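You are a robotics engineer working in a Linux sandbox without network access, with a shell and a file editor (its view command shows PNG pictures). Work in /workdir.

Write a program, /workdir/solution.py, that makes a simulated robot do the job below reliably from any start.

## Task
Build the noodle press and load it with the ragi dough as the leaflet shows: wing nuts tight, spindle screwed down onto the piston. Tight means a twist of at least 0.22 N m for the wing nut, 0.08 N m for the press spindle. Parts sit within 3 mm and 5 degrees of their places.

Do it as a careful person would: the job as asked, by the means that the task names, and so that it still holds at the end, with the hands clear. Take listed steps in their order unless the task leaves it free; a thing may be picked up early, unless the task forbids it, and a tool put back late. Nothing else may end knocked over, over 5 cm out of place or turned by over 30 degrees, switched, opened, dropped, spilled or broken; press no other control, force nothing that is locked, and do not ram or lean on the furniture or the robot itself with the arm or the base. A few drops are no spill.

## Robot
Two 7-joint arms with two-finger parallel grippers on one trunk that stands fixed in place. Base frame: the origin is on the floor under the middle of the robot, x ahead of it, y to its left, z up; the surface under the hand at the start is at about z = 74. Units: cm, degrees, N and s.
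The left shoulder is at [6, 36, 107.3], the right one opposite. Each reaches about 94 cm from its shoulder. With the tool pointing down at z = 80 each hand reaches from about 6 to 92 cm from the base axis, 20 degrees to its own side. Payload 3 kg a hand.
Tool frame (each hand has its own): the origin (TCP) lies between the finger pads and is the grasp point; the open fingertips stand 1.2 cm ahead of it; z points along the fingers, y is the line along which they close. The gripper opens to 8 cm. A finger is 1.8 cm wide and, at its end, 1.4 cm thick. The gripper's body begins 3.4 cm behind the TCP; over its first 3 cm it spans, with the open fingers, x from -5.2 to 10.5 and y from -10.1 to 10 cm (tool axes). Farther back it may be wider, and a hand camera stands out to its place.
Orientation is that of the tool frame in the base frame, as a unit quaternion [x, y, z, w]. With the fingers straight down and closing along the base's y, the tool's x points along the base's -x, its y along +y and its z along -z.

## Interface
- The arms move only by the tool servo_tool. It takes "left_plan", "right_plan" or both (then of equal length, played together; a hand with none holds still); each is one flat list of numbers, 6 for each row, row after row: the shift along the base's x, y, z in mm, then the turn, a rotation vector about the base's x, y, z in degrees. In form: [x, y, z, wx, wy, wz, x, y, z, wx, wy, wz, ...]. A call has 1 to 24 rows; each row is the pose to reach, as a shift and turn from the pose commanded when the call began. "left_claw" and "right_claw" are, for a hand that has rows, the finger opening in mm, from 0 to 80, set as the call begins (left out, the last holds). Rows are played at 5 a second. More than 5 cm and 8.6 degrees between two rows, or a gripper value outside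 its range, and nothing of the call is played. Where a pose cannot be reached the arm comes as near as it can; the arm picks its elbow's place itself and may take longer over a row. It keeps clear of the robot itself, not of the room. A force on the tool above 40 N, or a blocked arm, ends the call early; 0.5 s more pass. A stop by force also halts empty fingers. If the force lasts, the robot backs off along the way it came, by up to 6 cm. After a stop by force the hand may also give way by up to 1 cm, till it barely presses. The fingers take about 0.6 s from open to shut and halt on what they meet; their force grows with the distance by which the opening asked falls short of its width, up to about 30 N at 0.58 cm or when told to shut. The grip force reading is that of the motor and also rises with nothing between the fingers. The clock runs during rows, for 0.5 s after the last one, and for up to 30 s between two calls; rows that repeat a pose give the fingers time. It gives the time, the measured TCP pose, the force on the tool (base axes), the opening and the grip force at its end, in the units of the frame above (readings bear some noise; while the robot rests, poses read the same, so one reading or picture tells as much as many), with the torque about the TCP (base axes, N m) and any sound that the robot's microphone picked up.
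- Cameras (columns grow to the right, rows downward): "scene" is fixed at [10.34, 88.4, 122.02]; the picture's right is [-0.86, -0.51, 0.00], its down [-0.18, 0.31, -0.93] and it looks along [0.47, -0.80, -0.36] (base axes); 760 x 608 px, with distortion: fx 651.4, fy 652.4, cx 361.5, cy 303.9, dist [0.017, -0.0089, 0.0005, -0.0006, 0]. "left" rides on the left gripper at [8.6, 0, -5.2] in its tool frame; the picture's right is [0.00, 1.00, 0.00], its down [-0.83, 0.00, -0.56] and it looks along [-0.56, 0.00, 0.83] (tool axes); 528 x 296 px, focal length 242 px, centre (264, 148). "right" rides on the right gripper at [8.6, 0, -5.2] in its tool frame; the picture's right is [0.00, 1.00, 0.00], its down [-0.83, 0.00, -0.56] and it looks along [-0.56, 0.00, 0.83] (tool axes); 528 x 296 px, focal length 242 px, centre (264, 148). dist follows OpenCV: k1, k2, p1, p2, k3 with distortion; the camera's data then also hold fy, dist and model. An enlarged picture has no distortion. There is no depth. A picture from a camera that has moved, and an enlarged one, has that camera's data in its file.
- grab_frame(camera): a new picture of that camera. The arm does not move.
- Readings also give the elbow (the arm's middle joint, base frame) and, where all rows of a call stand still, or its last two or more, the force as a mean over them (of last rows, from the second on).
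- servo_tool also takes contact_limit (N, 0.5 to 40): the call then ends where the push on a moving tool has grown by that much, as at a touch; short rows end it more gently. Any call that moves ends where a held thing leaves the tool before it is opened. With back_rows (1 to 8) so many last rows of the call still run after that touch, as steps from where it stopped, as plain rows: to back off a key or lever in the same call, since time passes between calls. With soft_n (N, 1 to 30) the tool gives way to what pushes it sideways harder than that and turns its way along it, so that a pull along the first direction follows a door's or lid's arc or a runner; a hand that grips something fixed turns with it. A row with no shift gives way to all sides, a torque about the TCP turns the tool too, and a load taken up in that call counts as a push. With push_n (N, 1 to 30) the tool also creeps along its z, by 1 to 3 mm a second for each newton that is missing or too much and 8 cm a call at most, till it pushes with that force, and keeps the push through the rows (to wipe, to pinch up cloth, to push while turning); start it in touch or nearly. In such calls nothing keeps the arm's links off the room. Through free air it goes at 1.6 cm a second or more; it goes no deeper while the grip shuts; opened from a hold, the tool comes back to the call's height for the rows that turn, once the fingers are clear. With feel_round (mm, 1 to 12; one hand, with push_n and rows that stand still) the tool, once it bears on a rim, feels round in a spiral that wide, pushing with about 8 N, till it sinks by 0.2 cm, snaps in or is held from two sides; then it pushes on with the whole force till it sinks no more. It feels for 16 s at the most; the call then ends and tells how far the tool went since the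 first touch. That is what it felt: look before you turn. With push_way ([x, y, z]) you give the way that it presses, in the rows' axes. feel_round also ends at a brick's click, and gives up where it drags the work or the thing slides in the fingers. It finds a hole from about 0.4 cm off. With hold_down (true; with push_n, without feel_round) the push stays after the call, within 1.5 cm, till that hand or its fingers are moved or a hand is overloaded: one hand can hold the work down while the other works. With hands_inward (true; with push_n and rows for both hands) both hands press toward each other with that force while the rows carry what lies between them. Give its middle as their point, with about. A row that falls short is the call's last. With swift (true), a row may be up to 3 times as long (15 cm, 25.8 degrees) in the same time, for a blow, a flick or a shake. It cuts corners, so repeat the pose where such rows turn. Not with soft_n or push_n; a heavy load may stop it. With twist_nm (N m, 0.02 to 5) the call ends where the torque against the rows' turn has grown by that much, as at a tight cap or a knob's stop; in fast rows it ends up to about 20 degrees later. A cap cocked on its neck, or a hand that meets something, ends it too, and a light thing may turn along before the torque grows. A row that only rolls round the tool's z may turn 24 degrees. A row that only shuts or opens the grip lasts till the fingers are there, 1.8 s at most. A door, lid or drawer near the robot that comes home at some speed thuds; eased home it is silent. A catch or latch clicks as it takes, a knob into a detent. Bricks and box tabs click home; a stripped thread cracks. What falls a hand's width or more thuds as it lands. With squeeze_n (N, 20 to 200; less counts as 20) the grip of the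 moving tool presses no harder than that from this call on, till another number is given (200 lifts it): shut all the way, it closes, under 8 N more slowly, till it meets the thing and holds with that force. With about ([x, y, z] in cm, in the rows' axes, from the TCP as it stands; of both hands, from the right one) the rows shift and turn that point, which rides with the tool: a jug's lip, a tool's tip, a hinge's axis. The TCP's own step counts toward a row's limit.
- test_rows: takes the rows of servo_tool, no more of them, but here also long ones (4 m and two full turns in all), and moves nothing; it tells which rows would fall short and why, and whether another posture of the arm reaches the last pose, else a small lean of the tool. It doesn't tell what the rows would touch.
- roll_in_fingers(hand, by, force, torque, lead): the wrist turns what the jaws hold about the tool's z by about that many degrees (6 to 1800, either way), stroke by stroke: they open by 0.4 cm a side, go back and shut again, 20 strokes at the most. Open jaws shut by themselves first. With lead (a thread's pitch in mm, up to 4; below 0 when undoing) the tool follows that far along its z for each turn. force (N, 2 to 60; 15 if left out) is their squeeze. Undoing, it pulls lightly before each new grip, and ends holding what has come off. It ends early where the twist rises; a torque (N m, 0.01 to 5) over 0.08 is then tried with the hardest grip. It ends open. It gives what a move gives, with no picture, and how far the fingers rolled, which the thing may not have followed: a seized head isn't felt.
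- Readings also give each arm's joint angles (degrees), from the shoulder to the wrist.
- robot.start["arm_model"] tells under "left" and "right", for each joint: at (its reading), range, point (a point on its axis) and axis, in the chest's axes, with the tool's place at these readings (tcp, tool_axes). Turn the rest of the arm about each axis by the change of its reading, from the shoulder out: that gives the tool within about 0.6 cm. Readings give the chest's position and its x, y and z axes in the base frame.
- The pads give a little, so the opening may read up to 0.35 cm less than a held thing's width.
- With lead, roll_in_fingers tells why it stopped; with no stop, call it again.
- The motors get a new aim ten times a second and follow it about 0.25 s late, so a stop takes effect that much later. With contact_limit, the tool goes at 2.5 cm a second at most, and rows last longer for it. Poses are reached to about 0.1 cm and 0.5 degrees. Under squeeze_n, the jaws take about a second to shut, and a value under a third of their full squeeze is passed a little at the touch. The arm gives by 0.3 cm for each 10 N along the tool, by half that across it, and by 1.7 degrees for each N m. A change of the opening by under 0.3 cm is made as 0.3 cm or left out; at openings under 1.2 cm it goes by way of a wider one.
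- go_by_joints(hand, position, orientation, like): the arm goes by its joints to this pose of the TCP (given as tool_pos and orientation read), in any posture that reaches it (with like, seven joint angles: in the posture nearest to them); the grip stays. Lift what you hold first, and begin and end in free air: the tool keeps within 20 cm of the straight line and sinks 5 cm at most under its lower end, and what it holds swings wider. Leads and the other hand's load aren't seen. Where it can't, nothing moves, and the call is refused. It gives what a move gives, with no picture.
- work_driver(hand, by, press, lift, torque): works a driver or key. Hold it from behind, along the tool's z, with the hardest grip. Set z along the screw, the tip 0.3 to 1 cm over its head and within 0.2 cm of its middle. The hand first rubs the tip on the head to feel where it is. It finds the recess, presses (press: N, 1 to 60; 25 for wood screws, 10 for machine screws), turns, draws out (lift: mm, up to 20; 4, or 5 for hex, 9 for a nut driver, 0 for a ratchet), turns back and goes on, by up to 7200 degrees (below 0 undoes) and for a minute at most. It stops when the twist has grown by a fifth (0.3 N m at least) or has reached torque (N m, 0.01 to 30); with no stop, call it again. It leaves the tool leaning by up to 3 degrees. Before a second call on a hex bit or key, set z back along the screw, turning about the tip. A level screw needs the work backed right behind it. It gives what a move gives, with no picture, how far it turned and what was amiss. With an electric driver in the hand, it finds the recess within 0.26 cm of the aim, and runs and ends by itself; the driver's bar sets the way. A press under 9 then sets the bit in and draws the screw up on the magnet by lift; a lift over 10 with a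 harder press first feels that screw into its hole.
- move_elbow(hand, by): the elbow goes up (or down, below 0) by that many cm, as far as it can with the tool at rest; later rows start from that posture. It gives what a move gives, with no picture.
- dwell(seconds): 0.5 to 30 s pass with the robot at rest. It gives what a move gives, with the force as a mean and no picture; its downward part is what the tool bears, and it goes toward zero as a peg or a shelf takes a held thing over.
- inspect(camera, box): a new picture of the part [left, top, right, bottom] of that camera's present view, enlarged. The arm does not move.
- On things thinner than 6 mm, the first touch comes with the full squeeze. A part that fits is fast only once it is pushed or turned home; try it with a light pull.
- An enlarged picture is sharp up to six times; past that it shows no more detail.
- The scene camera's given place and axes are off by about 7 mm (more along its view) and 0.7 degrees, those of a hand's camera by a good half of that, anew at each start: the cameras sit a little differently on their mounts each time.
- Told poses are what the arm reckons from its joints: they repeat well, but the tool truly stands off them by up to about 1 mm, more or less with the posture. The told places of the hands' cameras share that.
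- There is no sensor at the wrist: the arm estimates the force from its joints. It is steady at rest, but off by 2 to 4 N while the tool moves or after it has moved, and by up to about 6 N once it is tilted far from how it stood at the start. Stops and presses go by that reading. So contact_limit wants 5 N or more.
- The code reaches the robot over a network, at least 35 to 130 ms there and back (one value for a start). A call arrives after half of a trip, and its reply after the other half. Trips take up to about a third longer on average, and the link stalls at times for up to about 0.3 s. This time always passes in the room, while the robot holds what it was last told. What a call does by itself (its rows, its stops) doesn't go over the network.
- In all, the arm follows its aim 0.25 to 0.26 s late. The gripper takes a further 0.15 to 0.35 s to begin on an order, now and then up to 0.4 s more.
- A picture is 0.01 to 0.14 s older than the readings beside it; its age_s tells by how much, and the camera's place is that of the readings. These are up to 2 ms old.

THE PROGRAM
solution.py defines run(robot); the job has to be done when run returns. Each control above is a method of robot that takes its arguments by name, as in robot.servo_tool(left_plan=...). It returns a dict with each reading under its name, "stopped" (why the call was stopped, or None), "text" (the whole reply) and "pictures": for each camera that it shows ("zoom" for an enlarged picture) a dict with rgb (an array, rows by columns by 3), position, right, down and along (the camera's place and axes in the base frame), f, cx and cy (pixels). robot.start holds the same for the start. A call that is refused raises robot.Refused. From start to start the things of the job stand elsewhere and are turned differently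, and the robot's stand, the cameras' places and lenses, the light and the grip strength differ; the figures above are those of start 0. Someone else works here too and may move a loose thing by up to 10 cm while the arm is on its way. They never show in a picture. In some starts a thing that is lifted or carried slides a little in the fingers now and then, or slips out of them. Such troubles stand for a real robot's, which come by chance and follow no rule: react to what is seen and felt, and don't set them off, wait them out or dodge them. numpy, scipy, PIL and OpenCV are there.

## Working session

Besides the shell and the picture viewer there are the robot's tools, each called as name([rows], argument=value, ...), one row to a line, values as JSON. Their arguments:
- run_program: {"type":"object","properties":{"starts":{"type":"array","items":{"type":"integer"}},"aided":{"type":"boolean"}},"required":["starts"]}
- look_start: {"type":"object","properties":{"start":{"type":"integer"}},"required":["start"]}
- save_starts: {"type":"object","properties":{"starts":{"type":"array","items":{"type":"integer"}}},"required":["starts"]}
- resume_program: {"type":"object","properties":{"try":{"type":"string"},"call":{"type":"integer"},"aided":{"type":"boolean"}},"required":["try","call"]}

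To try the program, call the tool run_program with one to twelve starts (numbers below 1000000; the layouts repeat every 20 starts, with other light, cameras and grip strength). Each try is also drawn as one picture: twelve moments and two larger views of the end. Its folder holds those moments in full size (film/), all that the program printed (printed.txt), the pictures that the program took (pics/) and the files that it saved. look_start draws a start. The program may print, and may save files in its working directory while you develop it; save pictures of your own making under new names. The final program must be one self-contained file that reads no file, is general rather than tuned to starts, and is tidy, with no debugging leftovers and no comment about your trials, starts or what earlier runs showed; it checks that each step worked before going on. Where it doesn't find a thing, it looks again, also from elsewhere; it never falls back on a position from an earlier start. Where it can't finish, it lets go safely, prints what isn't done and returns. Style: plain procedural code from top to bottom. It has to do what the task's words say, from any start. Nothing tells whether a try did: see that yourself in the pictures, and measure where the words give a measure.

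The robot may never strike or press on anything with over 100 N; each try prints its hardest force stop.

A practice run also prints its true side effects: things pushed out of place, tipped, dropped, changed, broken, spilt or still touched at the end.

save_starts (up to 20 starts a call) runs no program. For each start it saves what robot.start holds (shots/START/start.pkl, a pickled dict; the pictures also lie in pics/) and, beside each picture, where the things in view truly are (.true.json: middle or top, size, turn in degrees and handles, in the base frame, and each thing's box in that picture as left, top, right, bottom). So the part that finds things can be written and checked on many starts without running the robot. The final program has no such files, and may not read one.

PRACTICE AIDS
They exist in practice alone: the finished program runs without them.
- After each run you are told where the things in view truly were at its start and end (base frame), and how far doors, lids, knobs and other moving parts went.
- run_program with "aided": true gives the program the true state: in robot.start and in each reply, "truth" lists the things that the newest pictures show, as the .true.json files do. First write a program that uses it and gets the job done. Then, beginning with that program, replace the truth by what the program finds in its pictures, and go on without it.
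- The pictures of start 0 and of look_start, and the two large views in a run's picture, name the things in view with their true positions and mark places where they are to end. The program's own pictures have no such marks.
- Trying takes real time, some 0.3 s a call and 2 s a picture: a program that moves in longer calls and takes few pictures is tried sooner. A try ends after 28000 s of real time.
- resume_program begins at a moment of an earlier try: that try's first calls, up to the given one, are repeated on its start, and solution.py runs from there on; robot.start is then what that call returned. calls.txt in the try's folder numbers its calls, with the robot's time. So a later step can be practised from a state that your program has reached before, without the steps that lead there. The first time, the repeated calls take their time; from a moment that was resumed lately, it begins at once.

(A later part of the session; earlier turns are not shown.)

```bash
cd /workdir && cat dev/x23.py && cat src/h_steps.py
```

```text
def run(robot):
    state.update(robot=robot, reading=robot.start, table=74.0, things=[], aim={}, beyond=[], working=None, held=None, mount={hand: np.eye(4) for hand in HANDS})
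    hand=min(HANDS,key=lambda h: tool(h)[2,3])
    def rd(tag):
        r=[command("dwell",seconds=0.5)[hand+"_wrist_torque"][2] for _ in range(4)]
        show(hand,tag+' %s'%r)
    rd('start')
    trace([ (t['name'],t['centre'],t.get('tilt'),t.get('foot_top_z')) for t in robot.start.get('truth',[]) if t['name'] in('brass piston','press spindle','ragi dough','head plate')])
    raw=command('inspect',camera='scene',box=[320,230,447,332])
    trace([ (t['name'],t['centre'],t.get('tilt'),t.get('foot_top_z')) for t in raw.get('truth',[]) if t['name'] in('brass piston','press spindle','ragi dough','head plate')])
    set_fingers(hand,3.8); rd('open'); set_fingers(hand,0); rd('shut')
    for i in range(14):
        roll(hand,4,0.005,4); rd('turn %d'%i)
        if twist(hand)>0.8: break
    raw=command('grab_frame',camera='scene')
    trace([ (t['name'],t['centre'],t.get('yaw'),t.get('tilt'),t.get('foot_top_z')) for t in raw.get('truth',[]) if t['name'] in('brass piston','press spindle','ragi dough','head plate')])
# ---------------------------------------------------------------- finding parts again

def close_up(hand, kind, pose):
    return photograph(hand, middle_of(kind, pose), 2 * SHAPES[kind]["radius"] + 2)


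def views_of(point, away, angles):
    """Pictures of a point from these (yaw, slant) angles, each by a hand that gets there, the working one first."""
    cloud = cloud_of(state["things"])
    for yaw, slant in angles:
        for hand in sorted(HANDS, key=lambda hand: hand != state["working"]):
            pose = viewpoint(point, away, heading(point - SHOULDERS[hand]) + yaw, slant)
            apart = np.linalg.norm((pose[:3, 3] - SHOULDERS[HANDS[hand == "left"]])[:2]) > 32
            if apart and reachable(hand, pose) and clearance(hand, pose, HAND_BODY + fingers(8), cloud) > 1.5:
                travel(hand, pose, opening=8)
                yield photograph(hand, point, 0.85 * away)
                break


def spot(thing, pictures, limits):
    """The likeliest pose of a part in pictures, with the share of its edges that were matched."""
    kind, best = thing["kind"], (0.0, None)
    others = [other for other in others_than(thing) if other["kind"] != HOLDERS.get(kind)]
    for search in (find, find_leaning):
        if best[0] < 0.7 and (search is find or len(pictures) < 8):
            found = [(share - 0.1 * sum(not differs(pose, old, 0.6, 20) for old in thing["missed"]), pose)
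                     for share, pose in search(pictures, kind, others, limits)
                     if outside(pose[:2, 3]) < 14 and not on_leaflet(kind, pose, 0.3)]
            for share, pose in found[:3]: trace('spot',search.__name__,kind,middle_of(kind,pose),'lean %.0f'%lean(pose),'%.2f'%share) #D
            best = max([best, *found], key=first)
    return best


def look_round(thing, place):
    """Looks for a part round a level place, from several sides. Gives its likeliest pose, with the share matched."""
    point = np.r_[place, state["table"]]
    pictures = list(views_of(point, 38, ((0, 12), (50, 30), (-50, 30), (0, 38))))
    return spot(thing, pictures, (place[0] - 15, place[0] + 15, place[1] - 17, place[1] + 17))


def look_for(thing):
    """Finds a part that isn't where it was: near there first, then all over the table. Says whether it did."""
    kind = thing["kind"]
    best = look_round(thing, thing["pose"][:2, 3])
    for offset in (0, 12, -12):
        if best[0] > 0.62:
            break
        share, pose = spot(thing, survey(offset), WORK_AREA)
        places = [pose[:2, 3]] if share > 0.3 else []
        for place in places + [the("base")["pose"][:2, 3]] * (offset == 0):
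            if best[0] <= 0.62:
                best = max(best, look_round(thing, place), key=first)
    share, pose = best
    if share < 0.45:
        return False
    thing["pose"] = reversed_pose(kind, pose) if kind in REVERSIBLE and pose[2, 2] < -0.5 else pose
    if kind in HOLDERS and lean(pose) < 5 and abs(pose[2, 3] - state["table"] - RESTS[kind][0][0][2, 3]) < 0.25:
        the(HOLDERS[kind])["pose"] = shift(*pose[:2, 3], state["table"])
    return True


def found_elsewhere(thing):
    """Looks anew for a part that may have been mistaken or moved. Says whether it lies elsewhere."""
    known = middle_of(thing["kind"], thing["pose"])
    thing["missed"].append(thing["pose"])
    return look_for(thing) and np.linalg.norm(middle_of(thing["kind"], thing["pose"]) - known) > 1


def sight(hand, thing, reach):
    """Fits a loose part anew from where the hand is. Says whether it was there."""
    kind, known = thing["kind"], thing["pose"]
    picture = close_up(hand, kind, known)
    starts = [known, slid([picture], SHAPES[kind], known, reach)]
    pose, share = max((refined([picture], kind, start, others_than(thing), 0.25) for start in starts), key=share_of)
    trace('sight',kind,desc(inverse(known)@pose),'%.2f'%share); overlay(picture,[(SHAPES[kind],pose)],'sight '+kind) #D
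    ragged = kind == "spindle" and lean(known) > 45
    if share < (0.42 if ragged else 0.6) or share < 0.85 and not has_colour(picture, kind, pose):
        thing["missed"].append(known)
        return False
    if kind not in SYMMETRY:
        pose = shift(*pose[:3, 3] - known[:3, 3]) @ aligned(known, pose[:3, 2] if lean(known) > 30 else known[:3, 2])
    ray = middle_of(kind, pose) - camera(picture)[:3, 3]
    thing["pose"] = shift(*ray * (middle_of(kind, known) - middle_of(kind, pose))[2] / ray[2]) @ pose
    return True


# ---------------------------------------------------------------- carrying parts

def let_go(hand, opening, rise):
    set_fingers(hand, opening)
    state["held"] = None
    move(hand, shift(z=rise) @ aim(hand), step=2)


def sight_held(hand):
    """Fits the held part to a new picture, as it may have slid or turned. Gives its pose and the share matched."""
    kind, grip, frame = state["held"]["kind"], state["grip"], tool(hand)
    picture = close_up(hand, kind, frame @ grip)
    form, freedom = SHAPES[kind], np.array([0.02, 0.1, 0.2, 2, 2, 2])
    if kind == "dough":
        form, freedom = PINCHED_DOUGH, freedom * [1, 0.3, 1, 0.1, 0.1, 0.1]
        grip = shift(*grip[:3, 3]) @ aligned(turn(x=180), grip[:3, 2])
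    around = standing() + solids_of([the("block")])
    pose, share = fit([picture], form, frame @ grip, freedom, 0.4, frame, around)
    if share < 0.8:
        slides = np.arange(0, 1.5, 0.1)[:, None] * (frame[:3, :3] @ unit(-frame[2, :3] * [1, 0, 1]))
        spins = range(-20, 21, 2) if kind in SYMMETRY else [0]
        starts = [best_shift([picture], form, frame @ turn(y=pivot) @ grip @ turn(z=spin), slides, 0.1)
                  for pivot in (0, -5, 5, -11, 11) for spin in spins]
        for start, _ in sorted(starts, key=share_of)[-4:]:
            other, more = fit([picture], form, start, freedom * [2, 1, 1, 2, 2, 2], 0.3, frame, around)
            more -= 0.05 + 0.08 * np.linalg.norm(middle_of(kind, other) - middle_of(kind, frame @ grip))
            if more > max(share, 0.6):
                pose, share = other, more
    trace('held',kind,desc(inverse(frame)@pose@inverse(grip)),'%.2f'%share,'gap',gap(hand),true_error(kind,pose,frame)); overlay(picture,[(form,pose)],'held '+kind) #D
    return pose, share if kind != "dough" or has_colour(picture, kind, pose) else 0.0


def still_held(hand):
    """Looks how the part now sits in the fingers. Says whether it is still there; if not, the hand draws back."""
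    thing = state["held"]
    felt = gap(hand) > 0.15 and (thing["kind"] == "dough" or state["reading"][hand + "_finger_force"] > 8)
    pose, share = sight_held(hand) if felt else (None, 0.0)
    if pose is None or thing["kind"] == "dough" and share < 0.5:
        lost_at = middle_of(thing["kind"], tool(hand) @ state["grip"])
        thing["pose"] = shift(*lost_at[:2] - thing["pose"][:2, 3]) @ thing["pose"]
        let_go(hand, gap(hand) + 1, 4)
        return False
    state["grip"] = inverse(tool(hand)) @ pose
    return True


def pinch(hand, width):
    """Closes on something soft in short steps, and no farther than it takes to feel it."""
    for opening in width - np.array([0.28, 0.33, 0.38]):
        for more in (0.7, 0.34, 0):
            set_fingers(hand, opening + more)
        squeezes = [command("dwell", seconds=0.5)[hand + "_finger_force"] for _ in range(4)]
        trace('pinch',opening,gap(hand),squeezes) #D
        if np.mean(squeezes) > 0.6:
            break


def come_near(hand, thing, start, opening):
    """Brings the fingers just over a part, sighting it on the way. Gives the start pose, moved with it, or None."""
    grip = inverse(start) @ thing["pose"]
    travel(hand, shift(z=7) @ start, opening=opening)
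    if not sight(hand, thing, 0.9):
        return None
    move(hand, shift(z=2.5) @ thing["pose"] @ inverse(grip), step=2, contact_limit=12)
    return thing["pose"] @ inverse(grip) if sight(hand, thing, 0.3) else None


def draw_out(thing):
    """Draws a part that no grip fits over the table to a roomier spot. Says whether there was a way to try."""
    on_table = cloud_of([thing])[:, 2].min() < state["table"] + 0.5
    plan = way_out(thing) if on_table and thing["kind"] != "dough" else None
    if plan is None:
        return False
    hand, start, offset = plan
    trace('DRAG',hand,desc(start),'lean %.0f'%lean(start),offset) #D
    goal = come_near(hand, thing, start, 0) if confirmed(hand, start, shift(*offset) @ start) else None
    if goal is not None:
        move(hand, shift(z=0.5) @ goal, step=1, contact_limit=8)
        move(hand, shift(z=-0.8) @ goal, step=0.15, contact_limit=6)
        show(hand,'on it %.2f'%(tool(hand)[2,3]-goal[2,3])) #D
        move(hand, shift(*offset) @ aim(hand), step=1.5, push_n=7, push_way=[0, 0, -1])
        show(hand,'drawn') #D
        state["aim"][hand] = None
        move(hand, shift(z=5) @ aim(hand), step=2)
        thing["pose"] = shift(*offset) @ thing["pose"]
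    return look_for(thing)


def pick(hand, thing, start, width):
    """Takes a part with the tool at this pose and lifts it. Says whether it did."""
    goal = come_near(hand, thing, start, width + PLAY)
    if goal is None:
        return False
    lower(hand, goal, 0.5, (8, 12))
    if differs(tool(hand), goal, 0.3, 3):
        trace('short',desc(inverse(goal)@tool(hand)),state['reading'][hand+'_joint angles']) #D
        state["beyond"].append((hand, start))
        return False
    state.update(held=thing, grip=inverse(tool(hand)) @ thing["pose"], width=width)
    if thing["kind"] == "dough":
        pinch(hand, width)
    else:
        set_fingers(hand, 0)
    show(hand,'gripped') #D
    if not still_held(hand):
        return False
    move(hand, shift(z=3) @ aim(hand), step=1.5)
    return still_held(hand)


def carry(hand, target):
    """Takes the held part to where the tool is at the target. Says whether it got there in the fingers."""
    for _ in range(3):
        stopped = travel(hand, target, load=apply(state["grip"], CLOUDS[state["held"]["kind"]]))
        if stopped:
            set_fingers(hand, None)
        if not still_held(hand):
            return False
        if not stopped:
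            return True
    state["beyond"].append((hand, shift(z=-3) @ target))
    return False


def lined_up(seat, end):
    """The tool pose, turned much as the end pose is, that has the held part at a seat."""
    kind, grip = state["held"]["kind"], state["grip"]
    if kind in SYMMETRY:
        poses = alike(kind, seat)
    else:
        poses = [shift(*seat[:3, 3] - (end @ grip)[:3, 3]) @ aligned(end @ grip, seat[:3, 2])]
    ends = [pose @ inverse(grip) for pose in poses]
    return min(ends, key=lambda pose: np.linalg.norm(rotation_vector(inverse(end) @ pose)))


def lower(hand, target, step, limits):
    """Lowers the tool to a pose, trying again more firmly after a stop. Says whether it came within 0.3 cm."""
    for limit in limits:
        if not move(hand, target, step=step, contact_limit=limit):
            break
    return tool(hand)[2, 3] < target[2, 3] + 0.3


def wiggle(hand, goal):
    """Bears lightly on what stopped the held part and feels round the goal's axis for the way down."""
    level = tool(hand)[2, 3]
    centre = shift(z=level - 0.25 - goal[2, 3]) @ goal
    for radius in (0.06, 0.12, 0.2):
        play(hand, [shift(*point) @ centre for point in circle(radius)[::2]] + [centre])
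        show(hand,'wiggle %.2f %.2f'%(radius,tool(hand)[2,3]-level)) #D
        if tool(hand)[2, 3] < level - 0.17:
            break


def thread_down(hand, bottom, entry):
    """Lowers the held part through an opening that it meets with the tool at this height. Says whether it went in."""
    inside = raised(bottom, entry - 1.6 - state["table"])
    for attempt in range(3):
        if attempt:
            show(hand,'stuck %.2f'%(tool(hand)[2,3]-entry)) #D
            wiggle(hand, bottom)
        if lower(hand, inside, 0.2, (8, 11)) and lower(hand, bottom, 0.6, (10, 14)):
            show(hand,'down %.2f'%(tool(hand)[2,3]-bottom[2,3])) #D
            return True
    return False


def into_block(hand, end):
    """Stands the held spindle in its block, with the tool turned much as the end pose is. Says whether it did."""
    block, planned = the("block"), end @ state["grip"]
    depth = 2 * SHAPES["block"]["middle"][2] - SOCKET
    for _ in range(3):
        if not carry(hand, shift(z=depth + 1.5) @ lined_up(planned, end)):
            return False
        picture = close_up(hand, "block", block["pose"])
        block["pose"], _ = fit([picture], SHAPES["block"], block["pose"], [0.4, 0.4, 0.03, 0.03, 0.03, 0.03], 0.5,
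                               blockers=[(SHAPES["spindle"], tool(hand) @ state["grip"])])
        trace('block',desc(block['pose']),_); overlay(picture,[(SHAPES['block'],block['pose'])],'block') #D
        planned = shift(*(block["pose"] - planned)[:2, 3]) @ planned
        goal = lined_up(planned, end)
        move(hand, shift(z=depth + 0.4) @ goal)
        if thread_down(hand, shift(z=0.1) @ goal, goal[2, 3] + depth):
            return True
    return False


def onto_table(hand, end):
    """Lowers the held part till it stands on the table, much as the end pose has it. Says whether it did."""
    planned = end @ state["grip"]
    if not carry(hand, shift(z=3) @ end):
        return False
    goal = lined_up(planned, end)
    move(hand, shift(z=0.6) @ goal, step=1.5, contact_limit=10)
    if state["held"]["kind"] == "dough":
        return lower(hand, goal, 0.3, (6,))
    for limit in (6, 9):
        move(hand, shift(z=-0.7) @ goal, step=0.15, contact_limit=limit)
        if tool(hand)[2, 3] < goal[2, 3] + 0.15:
            break
    show(hand,'put %.2f'%(tool(hand)[2,3]-goal[2,3])) #D
    return tool(hand)[2, 3] < goal[2, 3] + 0.6


def set_down(hand, end):
    """Sets the held part down, much as the end pose has it, and lets it go. Says whether it did."""
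< truncated lines 309-338 >
..."] = tool(hand) @ state["grip"]
    let_go(hand, state["width"] + PLAY, 5)


# ---------------------------------------------------------------- putting parts into the press

def standing():
    """The shapes and poses of the press as far as it is built, as they hide what is behind them."""
    return [(BARREL_WALL if thing["kind"] == "barrel" else SHAPES[thing["kind"]], thing["pose"])
            for thing in state["things"] if "place" in thing]


def note_press(pose):
    """Takes the base, and all that is built on it, to stand at this pose."""
    level = shift(*pose[:2, 3], the("base")["pose"][2, 3]) @ turn(z=heading(pose[:3, 0]))
    for thing in state["things"]:
        if "place" in thing:
            thing["pose"] = level @ thing["place"]


def search_press(pictures, guess, sweep):
    """Fits the press, as far as it is built, from a guess that is a little off and turned by up to sweep."""
    built = [thing for thing in state["things"] if "place" in thing and thing["kind"] not in (*FILLING, *THREADS)]
    form = shape(*(placed(solid, thing["place"]) for thing in built for solid in SHAPES[thing["kind"]]["solids"]))
    nudges = np.array([(x, y, 0) for x, y in product(np.linspace(-0.6, 0.6, 9), repeat=2)])
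    turned = [best_shift(pictures, form, guess @ turn(z=yaw), nudges, 0.15) for yaw in np.arange(-sweep, sweep + 1, 2.0)]
    return max((fit(pictures, form, pose, [0.5, 0.5, 0.1, 0.05, 0.05, 3], 0.3)
                for pose, _ in sorted(turned, key=share_of)[-3:]), key=share_of)


def sight_press(hand, point):
    """Fits the base anew from where the hand is, most closely round a point. Gives its pose, or None if it has moved."""
    known, load = the("base")["pose"], (SHAPES[state["held"]["kind"]], tool(hand) @ state["grip"])
    pictures = [photograph(hand), photograph(hand, point, 8)]
    for picture in pictures:
        picture["blockers"].append(load)
    pose, share = known, 0.0
    for offset in ((0, 0), (0.2, 0), (-0.2, 0), (0, 0.2), (0, -0.2), None):
        if share < 0.75:
            note_press(shift(*offset) @ known if offset else search_press(pictures, known, 8)[0])
            other = fit(pictures, SHAPES["base"], the("base")["pose"], [0.15, 0.15, 0.04, 0.03, 0.03, 0.5], 0.25,
                        blockers=standing()[1:])
            pose, share = max((pose, share), other, key=share_of)
    trace('press',desc(inverse(known)@pose),'%.2f'%share) #D
    overlay(pictures[1],[(SHAPES['base'],pose),load],'press',standing()[1:]) #D
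    note_press(pose)
    return pose if share > 0.4 else None


def look_for_press():
    """Finds the press again after it may have been moved."""
    known = the("base")["pose"]
    pictures = list(views_of(known[:3, 3] + [0, 0, 6], 44, ((0, 30), (45, 35), (-45, 35))))
    pose, share = search_press(pictures, known, 8)
    if share < 0.6:
        rough = slid(pictures, DISC, slid(pictures, DISC, known, 12), 1.5)
        rough = fit(pictures, DISC, rough, [1, 1, 0.1, 0.1, 0.1, 0.01])[0]
        pose, share = max((pose, share), search_press(pictures, rough, 60), key=share_of)
    trace('look_for_press',desc(inverse(known)@pose),'%.2f'%share) #D
    note_press(pose)


def line_up(hand, place, end):
    """Brings the held part just over its place. Gives the tool pose that seats it, or None."""
    base, rise = the("base")["pose"], ENTRY[state["held"]["kind"]] - place[2, 3]
    if not carry(hand, shift(z=rise + 1.5) @ lined_up(base @ place, end)):
        return None
    base = sight_press(hand, apply(base @ place, [0, 0, rise]))
    if base is None:
        return None
    goal = lined_up(base @ place, end)
    move(hand, shift(z=rise + 0.4) @ goal)
    trace('err',(tool(hand)-goal)[:3,3]-[0,0,rise],rotation_vector(tool(hand)@inverse(goal))) #D
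    return goal


def centre_in_mouth(hand):
    """Shifts the held part into the very middle of the barrel's mouth, so that it falls clear of the wall."""
    kind, barrel, part = state["held"]["kind"], the("barrel")["pose"] @ shift(z=6), tool(hand) @ state["grip"]
    picture = photograph(hand, barrel[:3, 3], 8)
    if kind == "die":
        part, _ = fit([picture], SHAPES[kind], part, [0.3, 0.3, 0.3, 1, 1, 1], 0.25,
                      blockers=[(BARREL_WALL, the("barrel")["pose"])])
    seen, share = fit([picture], SHAPES["barrel"], the("barrel")["pose"], [0.3] * 6, 0.25, barrel,
                      [(SHAPES[kind], part), (SHAPES["cradle"], the("cradle")["pose"])])
    offset = (apply(seen, [0, 0, 6]) - middle_of(kind, part))[:2]
    trace('centre',kind,'part',(part-tool(hand)@state['grip'])[:3,3],'barrel',apply(seen,[0,0,6])-barrel[:3,3],'%.2f'%share,'offset',offset); overlay(picture,[(SHAPES[kind],part),(SHAPES['barrel'],seen)],'centre') #D
    goal = tool(hand)[:2, 3] + offset * (share > 0.65 and np.linalg.norm(offset) < 0.4)
    if kind == "dough":
        goal -= DOUGH_BULGE * tool(hand)[:2, 0]
    for _ in range(10):
        if np.linalg.norm(goal - tool(hand)[:2, 3]) > 0.04:
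            play(hand, [shift(*0.6 * (goal - tool(hand)[:2, 3])) @ aim(hand)] * 2)
            trace('   left',goal-tool(hand)[:2,3]) #D


def insert(hand, place, end):
    """Lowers the held part into its place and lets it go. Says whether it did."""
    kind = state["held"]["kind"]
    for _ in range(3):
        goal = line_up(hand, place, end)
        if goal is None:
            return False
        if thread_down(hand, raised(shift(z=0.05) @ goal, LOWEST.get(kind, 0)), goal[2, 3] + ENTRY[kind] - place[2, 3]):
            if kind in FILLING:
                centre_in_mouth(hand)
            let_go(hand, state["width"] + 1, state["table"] + ROD_TOP + 5 - tool(hand)[2, 3])
            return True
    return False


# ---------------------------------------------------------------- screwing parts in

# For threaded parts: the pitch, the twist to reach in N m, and how wide and how high the fingers
# go to get past the handle.
THREADS = {"wing nut": (0.125, 0.45, 5.4, 0.0), "spindle": (0.5, 0.3, 3.8, 2.2)}


def twist(hand):
    return state["reading"][hand + "_wrist_torque"][2]


def roll(hand, angle, sink, step, **options):
    """Turns the tool clockwise about its own axis while it sinks. Gives why it was stopped, or None."""
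    start, count = aim(hand), int(np.ceil(abs(angle) / step))
    poses = [shift(z=-sink * t) @ start @ turn(z=angle * t) for t in np.arange(1, count + 1) / count]
    return play(hand, poses, **options)


def start_thread(hand, place):
    """Turns the held part onto its thread until it holds against a light pull. Says whether it did."""
    kind = state["held"]["kind"]
    grip = grips(kind)[0][0]
    place = place @ turn(z=120 - wrist_turn(hand, the("base")["pose"] @ place @ grip))
    for _ in range(4):
        goal = line_up(hand, place, the("base")["pose"] @ place @ grip)
        if goal is None:
            return False
        entry = shift(z=ENTRY[kind] - place[2, 3]) @ goal
        lower(hand, shift(z=-0.4) @ entry, 0.1, (6, 8))
        show(hand,'touch %.2f'%(tool(hand)[2,3]-entry[2,3])) #D
        move(hand, shift(z=tool(hand)[2, 3] - 0.06 - goal[2, 3]) @ goal)
        for _ in range(2):
            roll(hand, 120, THREADS[kind][0] / 3, 8, twist_nm=0.6)
            show(hand,'turned %.2f'%(tool(hand)[2,3]-entry[2,3])) #D
        turned, level = aim(hand), tool(hand)[2, 3]
        move(hand, shift(z=level + 0.4 - turned[2, 3]) @ turned, step=0.1)
        show(hand,'pull %.2f'%(tool(hand)[2,3]-level)) #D
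        if tool(hand)[2, 3] < level + 0.2:
            move(hand, turned)
            return True
    return False


def grip_anew(hand, kind, axis):
    """Lets go, turns back by half a turn and grips again. Gives the twist that the open hand reads."""
    opening, lift = THREADS[kind][2:]
    set_fingers(hand, opening)
    play(hand, [pointing_down((*axis, aim(hand)[2, 3] + lift), heading(aim(hand)[:3, 1]) - 90)])
    roll(hand, -180, 0, 22.5)
    play(hand, [shift(z=-lift) @ aim(hand)] * 2)
    idle = twist(hand)
    set_fingers(hand, 0)
    return idle


def tighten(hand, wanted):
    """Turns on in small steps until the twist reads this much three times over. Says whether it did."""
    for _ in range(40):
        readings = [command("dwell", seconds=0.5)[hand + "_wrist_torque"][2] for _ in range(3)]
        trace('tighten',readings,'wanted %.2f yaw %.0f'%(wanted,wrist_turn(hand,aim(hand)))) #D
        if min(readings) > wanted:
            return True
        if wrist_turn(hand, aim(hand)) < -120:
            break
        roll(hand, 2.5, 0, 4)
    return False


def screw_home(hand, place):
    """Screws the held part down its thread and lets it go. Says whether it got tight, and did so at its place."""
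    kind = state["held"]["kind"]
    pitch, wanted, opening, _ = THREADS[kind]
    lowest = (the("base")["pose"] @ place @ grips(kind)[0][0])[2, 3] - 0.1
    axes, idle, tight = [tool(hand)[:2, 3]], 0.0, False
    for _ in range(int(3 * (ENTRY[kind] - place[2, 3]) / pitch) + 4):
        if wrist_turn(hand, aim(hand)) < -60:
            idle = grip_anew(hand, kind, np.mean(axes, 0))
        before, angle, left = tool(hand)[:2, 3], wrist_turn(hand, aim(hand)) + 90, aim(hand)[2, 3] - lowest
        stopped = roll(hand, angle, min(pitch * angle / 360, left), 15 if left > 2 * pitch else 9, twist_nm=wanted + 0.1)
        show(hand,'stroke left %.2f/%.2f j7 %.0f'%(aim(hand)[2,3]-lowest,tool(hand)[2,3]-lowest,state['reading'][hand+'_joint angles'][6])) #D
        axes += [before, tool(hand)[:2, 3]]
        tight = bool(stopped) and tighten(hand, idle + wanted)
        if tight:
            break
    home = tight and tool(hand)[2, 3] < lowest + 0.4 + pitch and gap(hand) > 1.2
    let_go(hand, opening, 5)
    return home


# ---------------------------------------------------------------- the job

def shows_dough(picture, seat, blockers):
    """Whether the barrel's inside is red-brown like the dough. The bare die mirrors the yellower brass."""
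    points = apply(seat @ shift(z=3), [(x, y, 0) for radius in (0.4, 0.7, 1.0, 1.3) for x, y in circle(radius)])
    pixels = project(picture, points[in_view(picture, points, blockers)])[0]
    if len(pixels) < 15:
        return False
    red, green, blue = np.median(sample(picture["smooth"], pixels[None])[0], axis=0)
    trace('dough colour %.2f %.2f n %d'%((red-green)/(red-blue),red-blue,len(pixels))) #D
    return red - green > 0.55 * (red - blue) - 0.08 > 0


def seen_in_place(hand, kind, place):
    """Whether a part of this kind shows in its place, from where the hand is or from a few other sides."""
    base = the("base")["pose"]
    seat = base @ place
    around = [(POSTS, base), *(item for item in standing()[1:] if item[0] is BARREL_WALL or kind not in FILLING)]
    more = views_of(middle_of(kind, seat), 26, ((0, 3), (50, 25), (-50, 25)))
    for picture in chain([close_up(hand, kind, seat)], more):
        starts = [seat, slid([picture], SHAPES[kind], seat, 0.5)] if kind == "dough" else [seat]
        pose, share = max((fit([picture], SHAPES[kind], start, [0.15, 0.15, 0.1, 1, 1, 3], 0.35, blockers=around)
                           for start in starts), key=share_of)
        trace('seated',kind,desc(inverse(seat)@pose),'%.2f'%share); overlay(picture,[(SHAPES[kind],pose)],'seated '+kind,around) #D
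        there = share > (0.8 if kind == "die" else 0.55) and not differs(pose, seat, 0.65 if kind == "dough" else 0.45, 5)
        if there and (kind != "dough" or shows_dough(picture, seat, around)):
            return True
    return False


def seated(hand, kind, place):
    """Whether a part of this kind is seen to sit in its place, even if the press has shifted."""
    if seen_in_place(hand, kind, place):
        return True
    look_for_press()
    return seen_in_place(state["working"], kind, place)


def loose_parts(kind):
    return [thing for thing in state["things"] if thing["kind"] == kind and "place" not in thing]


def possible_moves(kind, seat):
    """Loose parts of a kind, each with a way to take it and whether that way ends at the seat. The best come first."""
    loose = sorted(loose_parts(kind), key=lambda thing: -distance(thing["pose"], seat))
    for thing in loose:
        if thing["pose"][2, 2] > 0.985:
            yield thing, route(kind, thing["pose"], seat, cloud_of(apart_from(thing))), True
    for thing in loose:
        yield thing, relay(thing, seat), False


def next_move(kind, seat):
    """The best of the possible moves that the arm can really make, or None."""
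    for _ in range(20):
        best = next((item for item in possible_moves(kind, seat) if item[1]), None)
        if best is None or confirmed(*best[1][:3]):
            return best
    return None


def install(kind, place):
    """Gets one part of this kind into its place in the press. Says whether it did."""
    for _ in range(12):
        seat = the("base")["pose"] @ place
        best = next_move(kind, seat)
        if best is None:
            if any(map(draw_out, loose_parts(kind))) or any(map(found_elsewhere, loose_parts(kind))):
                continue
            return False
        thing, (hand, start, end, width), direct = best
        picked = pick(hand, thing, start, width)
        if picked and not direct and set_down(hand, end):
            continue
        if picked and direct and kind in THREADS:
            if start_thread(hand, place):
                thing.update(pose=the("base")["pose"] @ place, place=place)
                return screw_home(hand, place)
        elif picked and direct:
            done = insert(hand, place, end)
            fell_in = not state["held"] and distance(thing["pose"], seat) < 3
            if (done or fell_in) and seated(hand, kind, place):
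                thing.update(pose=the("base")["pose"] @ place, place=place)
                return True
            if done:
                thing["pose"] = seat
        if state["held"]:
            put_back(hand)
            look_for_press()
        if not look_for(thing):
            return False
    return False


def withdraw():
    """Sets down what is still held and takes both hands clear."""
    if state["held"]:
        put_back(state["working"])
    for hand in HANDS:
        park(hand)


def run(robot):
    state.update(robot=robot, reading=robot.start, lens=robot.start["pictures"], table=74.0, things=[], aim={}, beyond=[],
                 working=None, held=None, mount={hand: np.eye(4) for hand in HANDS})
    left = list(STEPS)
    try:
        if get_to_know():
            save('known') #D
            while left and install(*left[0]):
                left.pop(0)
                save('s%02d'%(16-len(left))); trace('=====',17-len(left),left[0][0] if left else 'end') #D
    except robot.Refused as refusal:
        print("The robot refused a call:", refusal)
    withdraw()
    print("Not done: " + ", ".join(kind for kind, _ in left) if left else "The press is built and loaded.")
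```

```bash
cd /workdir && cat src/g_grip.py
```

```text
# ---------------------------------------------------------------- choosing grips

# For parts gripped from above across their axis: the height of the grip and their width there.
ACROSS = {"leg": (5.0, 2.3), "sleeve": (5.5, 1.8), "barrel": (5.6, 5.46), "die": (1.6, 4.72), "dough": (2.7, 3.84),
          "piston": (3.0, 1.56), "head plate": (2.15, 3.4)}
# For parts that lie on their side: the same, and how far from upright they may be let go.
SIDEWAYS = {"leg": (4.5, 2.3, 0), "sleeve": (5.2, 1.8, 0), "barrel": (4.6, 5.46, 0), "dough": (2.0, 3.84, 10),
            "piston": (2.3, 1.56, 26), "wing nut": (1.55, 4.14, 26), "spindle": (5.3, 1.4, 0)}
REVERSIBLE = ("leg", "sleeve", "dough")
SYMMETRY = {"cradle": 120, "head plate": 120, "wing nut": 180, "spindle": 180}
PLAY = 1.6


def grips(kind):
    """The tool poses, in a part's own frame, in which it goes into the press, each with the width between the pads."""
    if kind in ACROSS:
        height, width = ACROSS[kind]
        return [(pointing_down((0, 0, height), yaw), width) for yaw in range(0, SYMMETRY.get(kind, 15), 15)]
    if kind == "dish":
        return [(shift(4.78, 0, 2.25) @ turn(y=24) @ pointing_down((0, 0, 0), side), 0.3) for side in (90, -90)]
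    if kind == "cradle":
        return [(turn(z=a) @ pointing_down((3.4, 0, 1.38), side), 1.2) for a in (45, 60, 75) for side in (90, -90)]
    if kind == "wing nut":
        return [(pointing_down((0, 0, 1.55), 0), 1.76)]
    return [(pointing_down((0, 0, SPINDLE_BAR + 0.3), 0), 1.96)]


def alike(kind, pose):
    """All the poses in which a part looks as it does in this one."""
    return [pose @ turn(z=a) for a in range(0, 360, SYMMETRY.get(kind, 15))]


def reversed_pose(kind, pose):
    return pose @ shift(z=2 * SHAPES[kind]["middle"][2]) @ turn(x=180)


def stood(pose, short=0.0):
    """The pose, turned the shortest way until its z axis is this far from pointing up."""
    angle = np.degrees(np.arccos(np.clip(pose[2, 2], -1, 1))) - short
    return shift(*pose[:3, 3]) @ turn(*unit(np.cross(pose[:3, 2], UP)) * angle) @ shift(*-pose[:3, 3]) @ pose


def rested(kind, pose, spot):
    """The pose, shifted to rest on the table with its middle over a spot. An upright spindle rests in its block."""
    corners = apply(pose, np.vstack([solid["corners"] for solid in SHAPES[kind]["solids"]]))
    floor = state["table"] + (SOCKET if kind == "spindle" and lean(pose) < 45 else 0)
    return shift(*(spot - middle_of(kind, pose)[:2]), floor - corners[:, 2].min()) @ pose


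def merit(hand, pose, opening, cloud):
    """How good a tool pose is: its clearance, less for a stretched arm or a wrist turned far. Below zero it won't do."""
    if not reachable(hand, pose) or not reachable(hand, raised(pose, TRAVEL), 1):
        return -1.0
    room = clearance(hand, pose, HAND_BODY + fingers(opening), cloud) - 0.15
    ahead = wrap(heading(pose[:3, 1]) - 90 - heading(pose[:3, 3] - SHOULDERS[hand]))
    ease = (1 - abs(ahead) / 720) * np.clip((spare_reach(hand, pose) - 1.5) / 7, 0.05, 1)
    return room if room < 0 else min(room, 1.5) * ease


def best_pose(hand, poses, opening, cloud):
    return max(((merit(hand, pose, opening, cloud), pose) for pose in poses), key=first, default=(-1.0, None))


def route(kind, place, seat, cloud):
    """The best way to take an upright part straight to its seat: hand, tool poses at both ends and width. Or None."""
    options = []
    for hand in HANDS:
        for grip, width in grips(kind):
            near, start = best_pose(hand, [pose @ grip for pose in alike(kind, place)], width + PLAY, cloud)
            ends = [shift(z=0.6) @ raised(pose @ grip, LOWEST.get(kind, 0)) for pose in alike(kind, seat)]
            far, end = best_pose(hand, ends, width + 1, cloud) if near > 0 else (-1, None)
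            options.append((min(near, far) * (near + far + 4), hand, start, end, width))
    best = max(options, key=first)
    return best[1:] if best[0] > 0 else None


def finger_height(pose, opening):
    return min(apply(pose, solid["corners"])[:, 2].min() for solid in fingers(opening)) - state["table"]


def side_grips(kind, pose):
    """Grips on a part that lies or leans: a cost, the tool pose, the width, and the part with its upper end named."""
    height, width, _ = SIDEWAYS[kind]
    length = 1.45 if kind == "wing nut" else 2 * SHAPES[kind]["middle"][2]
    ends = [pose, reversed_pose(kind, pose)] if kind in REVERSIBLE else [pose]
    pinches = [(abs(roll) / 30, end, height, yaw, roll, width)
               for end in ends for yaw in (0, 180) for roll in ((0,) if kind == "wing nut" else (0, 18, -18))]
    if length < 8 - PLAY and kind != "dough":
        pinches += [(0.5 + abs(skew) / 50, pose, length / 2, yaw + skew, 0, length + abs(skew) / 40)
                    for yaw in (90, -90) for skew in (0, 14, -14, 28, -28) if abs(skew) * length < 100]
    for cost, end, level, yaw, roll, span in pinches:
        over = pointing_down(apply(end, [0, 0, level]), heading(end[:3, 2]) + yaw) @ turn(x=roll)
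        for tilt, back in product((0, -13, 13, -23, 23, -37, 37, -46, 46), (0.3, 0.7)):
            start = over @ turn(y=tilt) @ shift(z=-back)
            lift = max(0.0, 0.15 - finger_height(start, span + PLAY))
            if lift + back < 0.95:
                yield cost + abs(tilt) / 500 + (back - 0.3) / 2, shift(z=lift) @ start, span, end


def holds(kind, pose):
    """Ways to take a part and set it down again: a cost, the tool pose, the width, and how the part is let go."""
    if pose[2, 2] > 0.8:
        return [(abs(tilt) / 40, shift(z=abs(tilt) / 90) @ same @ grip @ turn(y=tilt), width, 0, pose)
                for grip, width in grips(kind) for same in alike(kind, pose) for tilt in (0, -14, 14, -26, 26, 40)]
    if kind not in SIDEWAYS:
        return []
    return [(cost + (2 if short == 90 else short / 100), start, width, short, end)
            for cost, start, width, end in side_grips(kind, pose)
            for short in (0, 10, 18, 26, 90) if short == 90 or short <= SIDEWAYS[kind][2] and width == SIDEWAYS[kind][1]]


def free_spots(thing, cloud):
    """Places on the table, the best first: roomy, far from its edge, near the thing and in easy reach."""
    spots = np.array(list(product(np.arange(*WORK_AREA[:2], 1.5), np.arange(*WORK_AREA[2:], 1.5))))
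    spots = spots[outside(spots) < 0]
    room = cKDTree(cloud[:, :2]).query(spots)[0] - SHAPES[thing["kind"]]["radius"]
    reach = np.linalg.norm(spots - SHOULDERS[HANDS[int(the("base")["pose"][1, 3] < 0)]][:2], axis=1)
    cost = (0.3 * np.maximum(np.abs(reach - 56), 14) + 0.15 * np.linalg.norm(spots - thing["pose"][:2, 3], axis=1)
            - np.minimum(np.minimum(room, 9), 4 - outside(spots)))
    chosen = []
    for i in np.argsort(cost):
        if room[i] > 1.5 and all(np.linalg.norm(spots[i] - spot) > 5 for spot in chosen):
            chosen.append(spots[i])
    return chosen[:30]


def resting_place(hand, thing, grip, lie, width, seat=None):
    """The tool pose that sets a part down, tilted as it is in lie, where it can be taken on to its seat. Or None."""
    kind, around = thing["kind"], cloud_of(others_than(thing))
    upright = lean(lie) < 45
    for spot in [the("block")["pose"][:2, 3]] if kind == "spindle" and upright else free_spots(thing, around):
        parts = [rested(kind, turn(z=yaw) @ lie, spot) for yaw in range(0, 360, 20)]
        parts = [part for part in parts if upright or abs(wrap(heading(part[:3, 2]) - 180)) < 30]
        good, end = best_pose(hand, [part @ inverse(grip) for part in parts], width + PLAY, around)
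        if good > 0.05 and (seat is None or (route(kind, stood(end @ grip), seat, around) if upright
                                             else any(takes(kind, end @ grip, around, 45, 0.4)))):
            return end
    return None


def fits_table(kind, grip, lie, width):
    """Whether a hand stays off the table, and off the part itself, when it sets down a part that is tilted so."""
    end = rested(kind, lie, np.zeros(2)) @ inverse(grip)
    return (apply(end, HAND_CORNERS)[:, 2].min() > state["table"] and finger_height(end, width) > 0.02
            and apply(end, [0, 0, -20.7])[2] > state["table"] + 8
            and gap_to(HAND_BODY[0], apply(grip, CLOUDS[kind])).min() > 0.2)


def takes(kind, pose, cloud, flattest=90, least=0.0):
    """The holds on a part that a hand has room for: a cost, hand, tool pose, width, grip and how the part is let go."""
    for cost, start, width, short, part in sorted(holds(kind, pose), key=first):
        grip, lie = inverse(start) @ part, stood(part, short)
        cost += max(0.0, lean(lie @ inverse(grip)) - 55) / 100
        for hand in HANDS if short <= flattest and fits_table(kind, grip, lie, width) else ():
            good = merit(hand, start, width + PLAY, cloud)
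            if good > least:
                yield cost - min(good, 0.6) + (hand != state["working"]) / 100, hand, start, width, grip, lie


def relay(thing, seat):
    """A way to set a part down, upright if it can be, where it is easier to take: hand, tool poses and width. Or None."""
    options = islice(takes(thing["kind"], thing["pose"], cloud_of(apart_from(thing))), 40)
    for cost, hand, start, width, grip, lie in sorted(options, key=first):
        end = resting_place(hand, thing, grip, lie, width, seat)
        if end is not None:
            trace('relay',thing["kind"],hand,'cost %.2f lean %.0f tool %.0f>%.0f width %.1f'%(cost,lean(lie),lean(start),lean(end),width),start[:3,3],end[:3,3]) #D
            thing["pose"] = start @ grip
            return hand, start, end, width
    return None


def way_out(thing):
    """A way to draw a part, under the shut fingertips, to where it can be taken: hand, tool pose and shift. Or None."""
    kind, around = thing["kind"], cloud_of(others_than(thing))
    points, nearest = apply(thing["pose"], CLOUDS[kind]), cKDTree(around).query
    top = points[points[:, 2] > points[:, 2].max() - 0.15].mean(0)
    pressed = rested(kind, stood(thing["pose"], 90), top[:2]) if thing["pose"][2, 2] < 0 else thing["pose"]
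    poses = [pointing_down(top, yaw, tilt) @ shift(0.8 * np.sign(tilt), 0, -1.2)
             for yaw, tilt in product(range(0, 360, 15), (0, 12, -12, 24, -24, 36, 48))]
    starts = [(merit(hand, pose, 0, around) * (1 - lean(pose) / 70), hand, pose) for hand in HANDS for pose in poses]
    starts = [start[1:] for start in sorted(starts, key=first, reverse=True)[:30] if start[0] > 0]
    offsets = [turn(z=way)[:3, 0] * length for way in range(0, 360, 15) for length in (4, 7, 10, 14, 19)]
    offsets = [offset for offset in offsets if outside((top + offset)[:2]) < max(2, outside(top[:2]) - 3)]
    for offset in sorted(offsets, key=lambda offset: 0.3 * np.linalg.norm(offset) - nearest(top + offset)[0]):
        steps = [offset * t for t in np.linspace(0, 1, 2 + int(np.linalg.norm(offset) / 2))]
        gaps = [nearest(points + step)[0].min() for step in steps]
        for hand, pose in starts if min(gaps[1:]) > min(gaps[0], 0.8) else ():
            if all(merit(hand, shift(*step) @ pose, 0, around) > 0 for step in steps[::-1]):
                if any(takes(kind, shift(*offset) @ pressed, around, 90, 0.4)):
                    return hand, pose, offset
                break
    return None
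```

resume_program(try="056_start100", call=1022, aided=true)

```text
start 100: the program ran to its end; ended at 1640 s after 86 calls; force stops 0; side effects: press spindle is still touched; picture: runs/057_start100/film.png
truly, at the start (base frame, cm): press base middle [61.5, 4.5, 82.0], turned -84.0 degrees; steel noodle dish middle [54.8, 21.5, 75.2], turned -91.0 degrees; barrel cradle middle [71.0, 23.2, 75.8], turned -90.0 degrees; head plate middle [83.1, 43.0, 75.0], turned -24.0 degrees; press barrel middle [46.3, -35.7, 77.0], turned 74.0 degrees; noodle die middle [57.8, -36.4, 74.6], turned 49.0 degrees; ragi dough middle [50.9, -19.5, 75.9], turned -99.0 degrees; brass piston middle [60.9, -17.4, 75.6], turned -152.0 degrees; black press leg middle [77.7, -21.4, 76.7], turned 113.0 degrees; steel press sleeve middle [75.3, 12.3, 77.1], turned 64.0 degrees; black press leg middle [42.7, -24.5, 76.7], turned 101.0 degrees; steel press sleeve middle [47.0, -2.2, 77.1], turned 84.0 degrees; black press leg middle [78.0, -39.9, 76.7], turned 31.0 degrees; steel press sleeve middle [61.2, -25.6, 77.1], turned 66.0 degrees; wing nut middle [76.9, -28.3, 74.9], turned 93.0 degrees; wing nut middle [47.0, 3.8, 74.9], turned -50.0 degrees
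truly, at the end (base frame, cm): press base middle [61.5, 4.5, 82.0], turned -85.0 degrees; steel noodle dish middle [61.6, 4.5, 77.0], turned -146.0 degrees; barrel cradle middle [60.8, 3.0, 81.7], turned 155.0 degrees; head plate middle [63.2, 4.6, 89.3], turned -85.0 degrees; press barrel middle [61.4, 4.6, 83.9], turned 140.0 degrees; noodle die middle [61.4, 4.4, 81.8], turned 73.0 degrees; ragi dough middle [61.6, 4.6, 82.9], turned -78.0 degrees; brass piston middle [61.5, 4.6, 86.1], turned -162.0 degrees; black press leg middle [58.7, -1.7, 78.5], turned 140.0 degrees; steel press sleeve middle [57.5, 10.1, 85.2], turned 36.0 degrees; black press leg middle [57.6, 10.1, 78.5], turned 135.0 degrees; steel press sleeve middle [58.7, -1.7, 85.2], turned 81.0 degrees; black press leg middle [68.3, 5.2, 78.5], turned 63.0 degrees; steel press sleeve middle [68.3, 5.2, 85.2], turned 86.0 degrees; wing nut middle [68.3, 5.2, 90.1], turned -47.0 degrees; wing nut middle [58.7, -1.7, 90.1], turned 141.0 degrees
```

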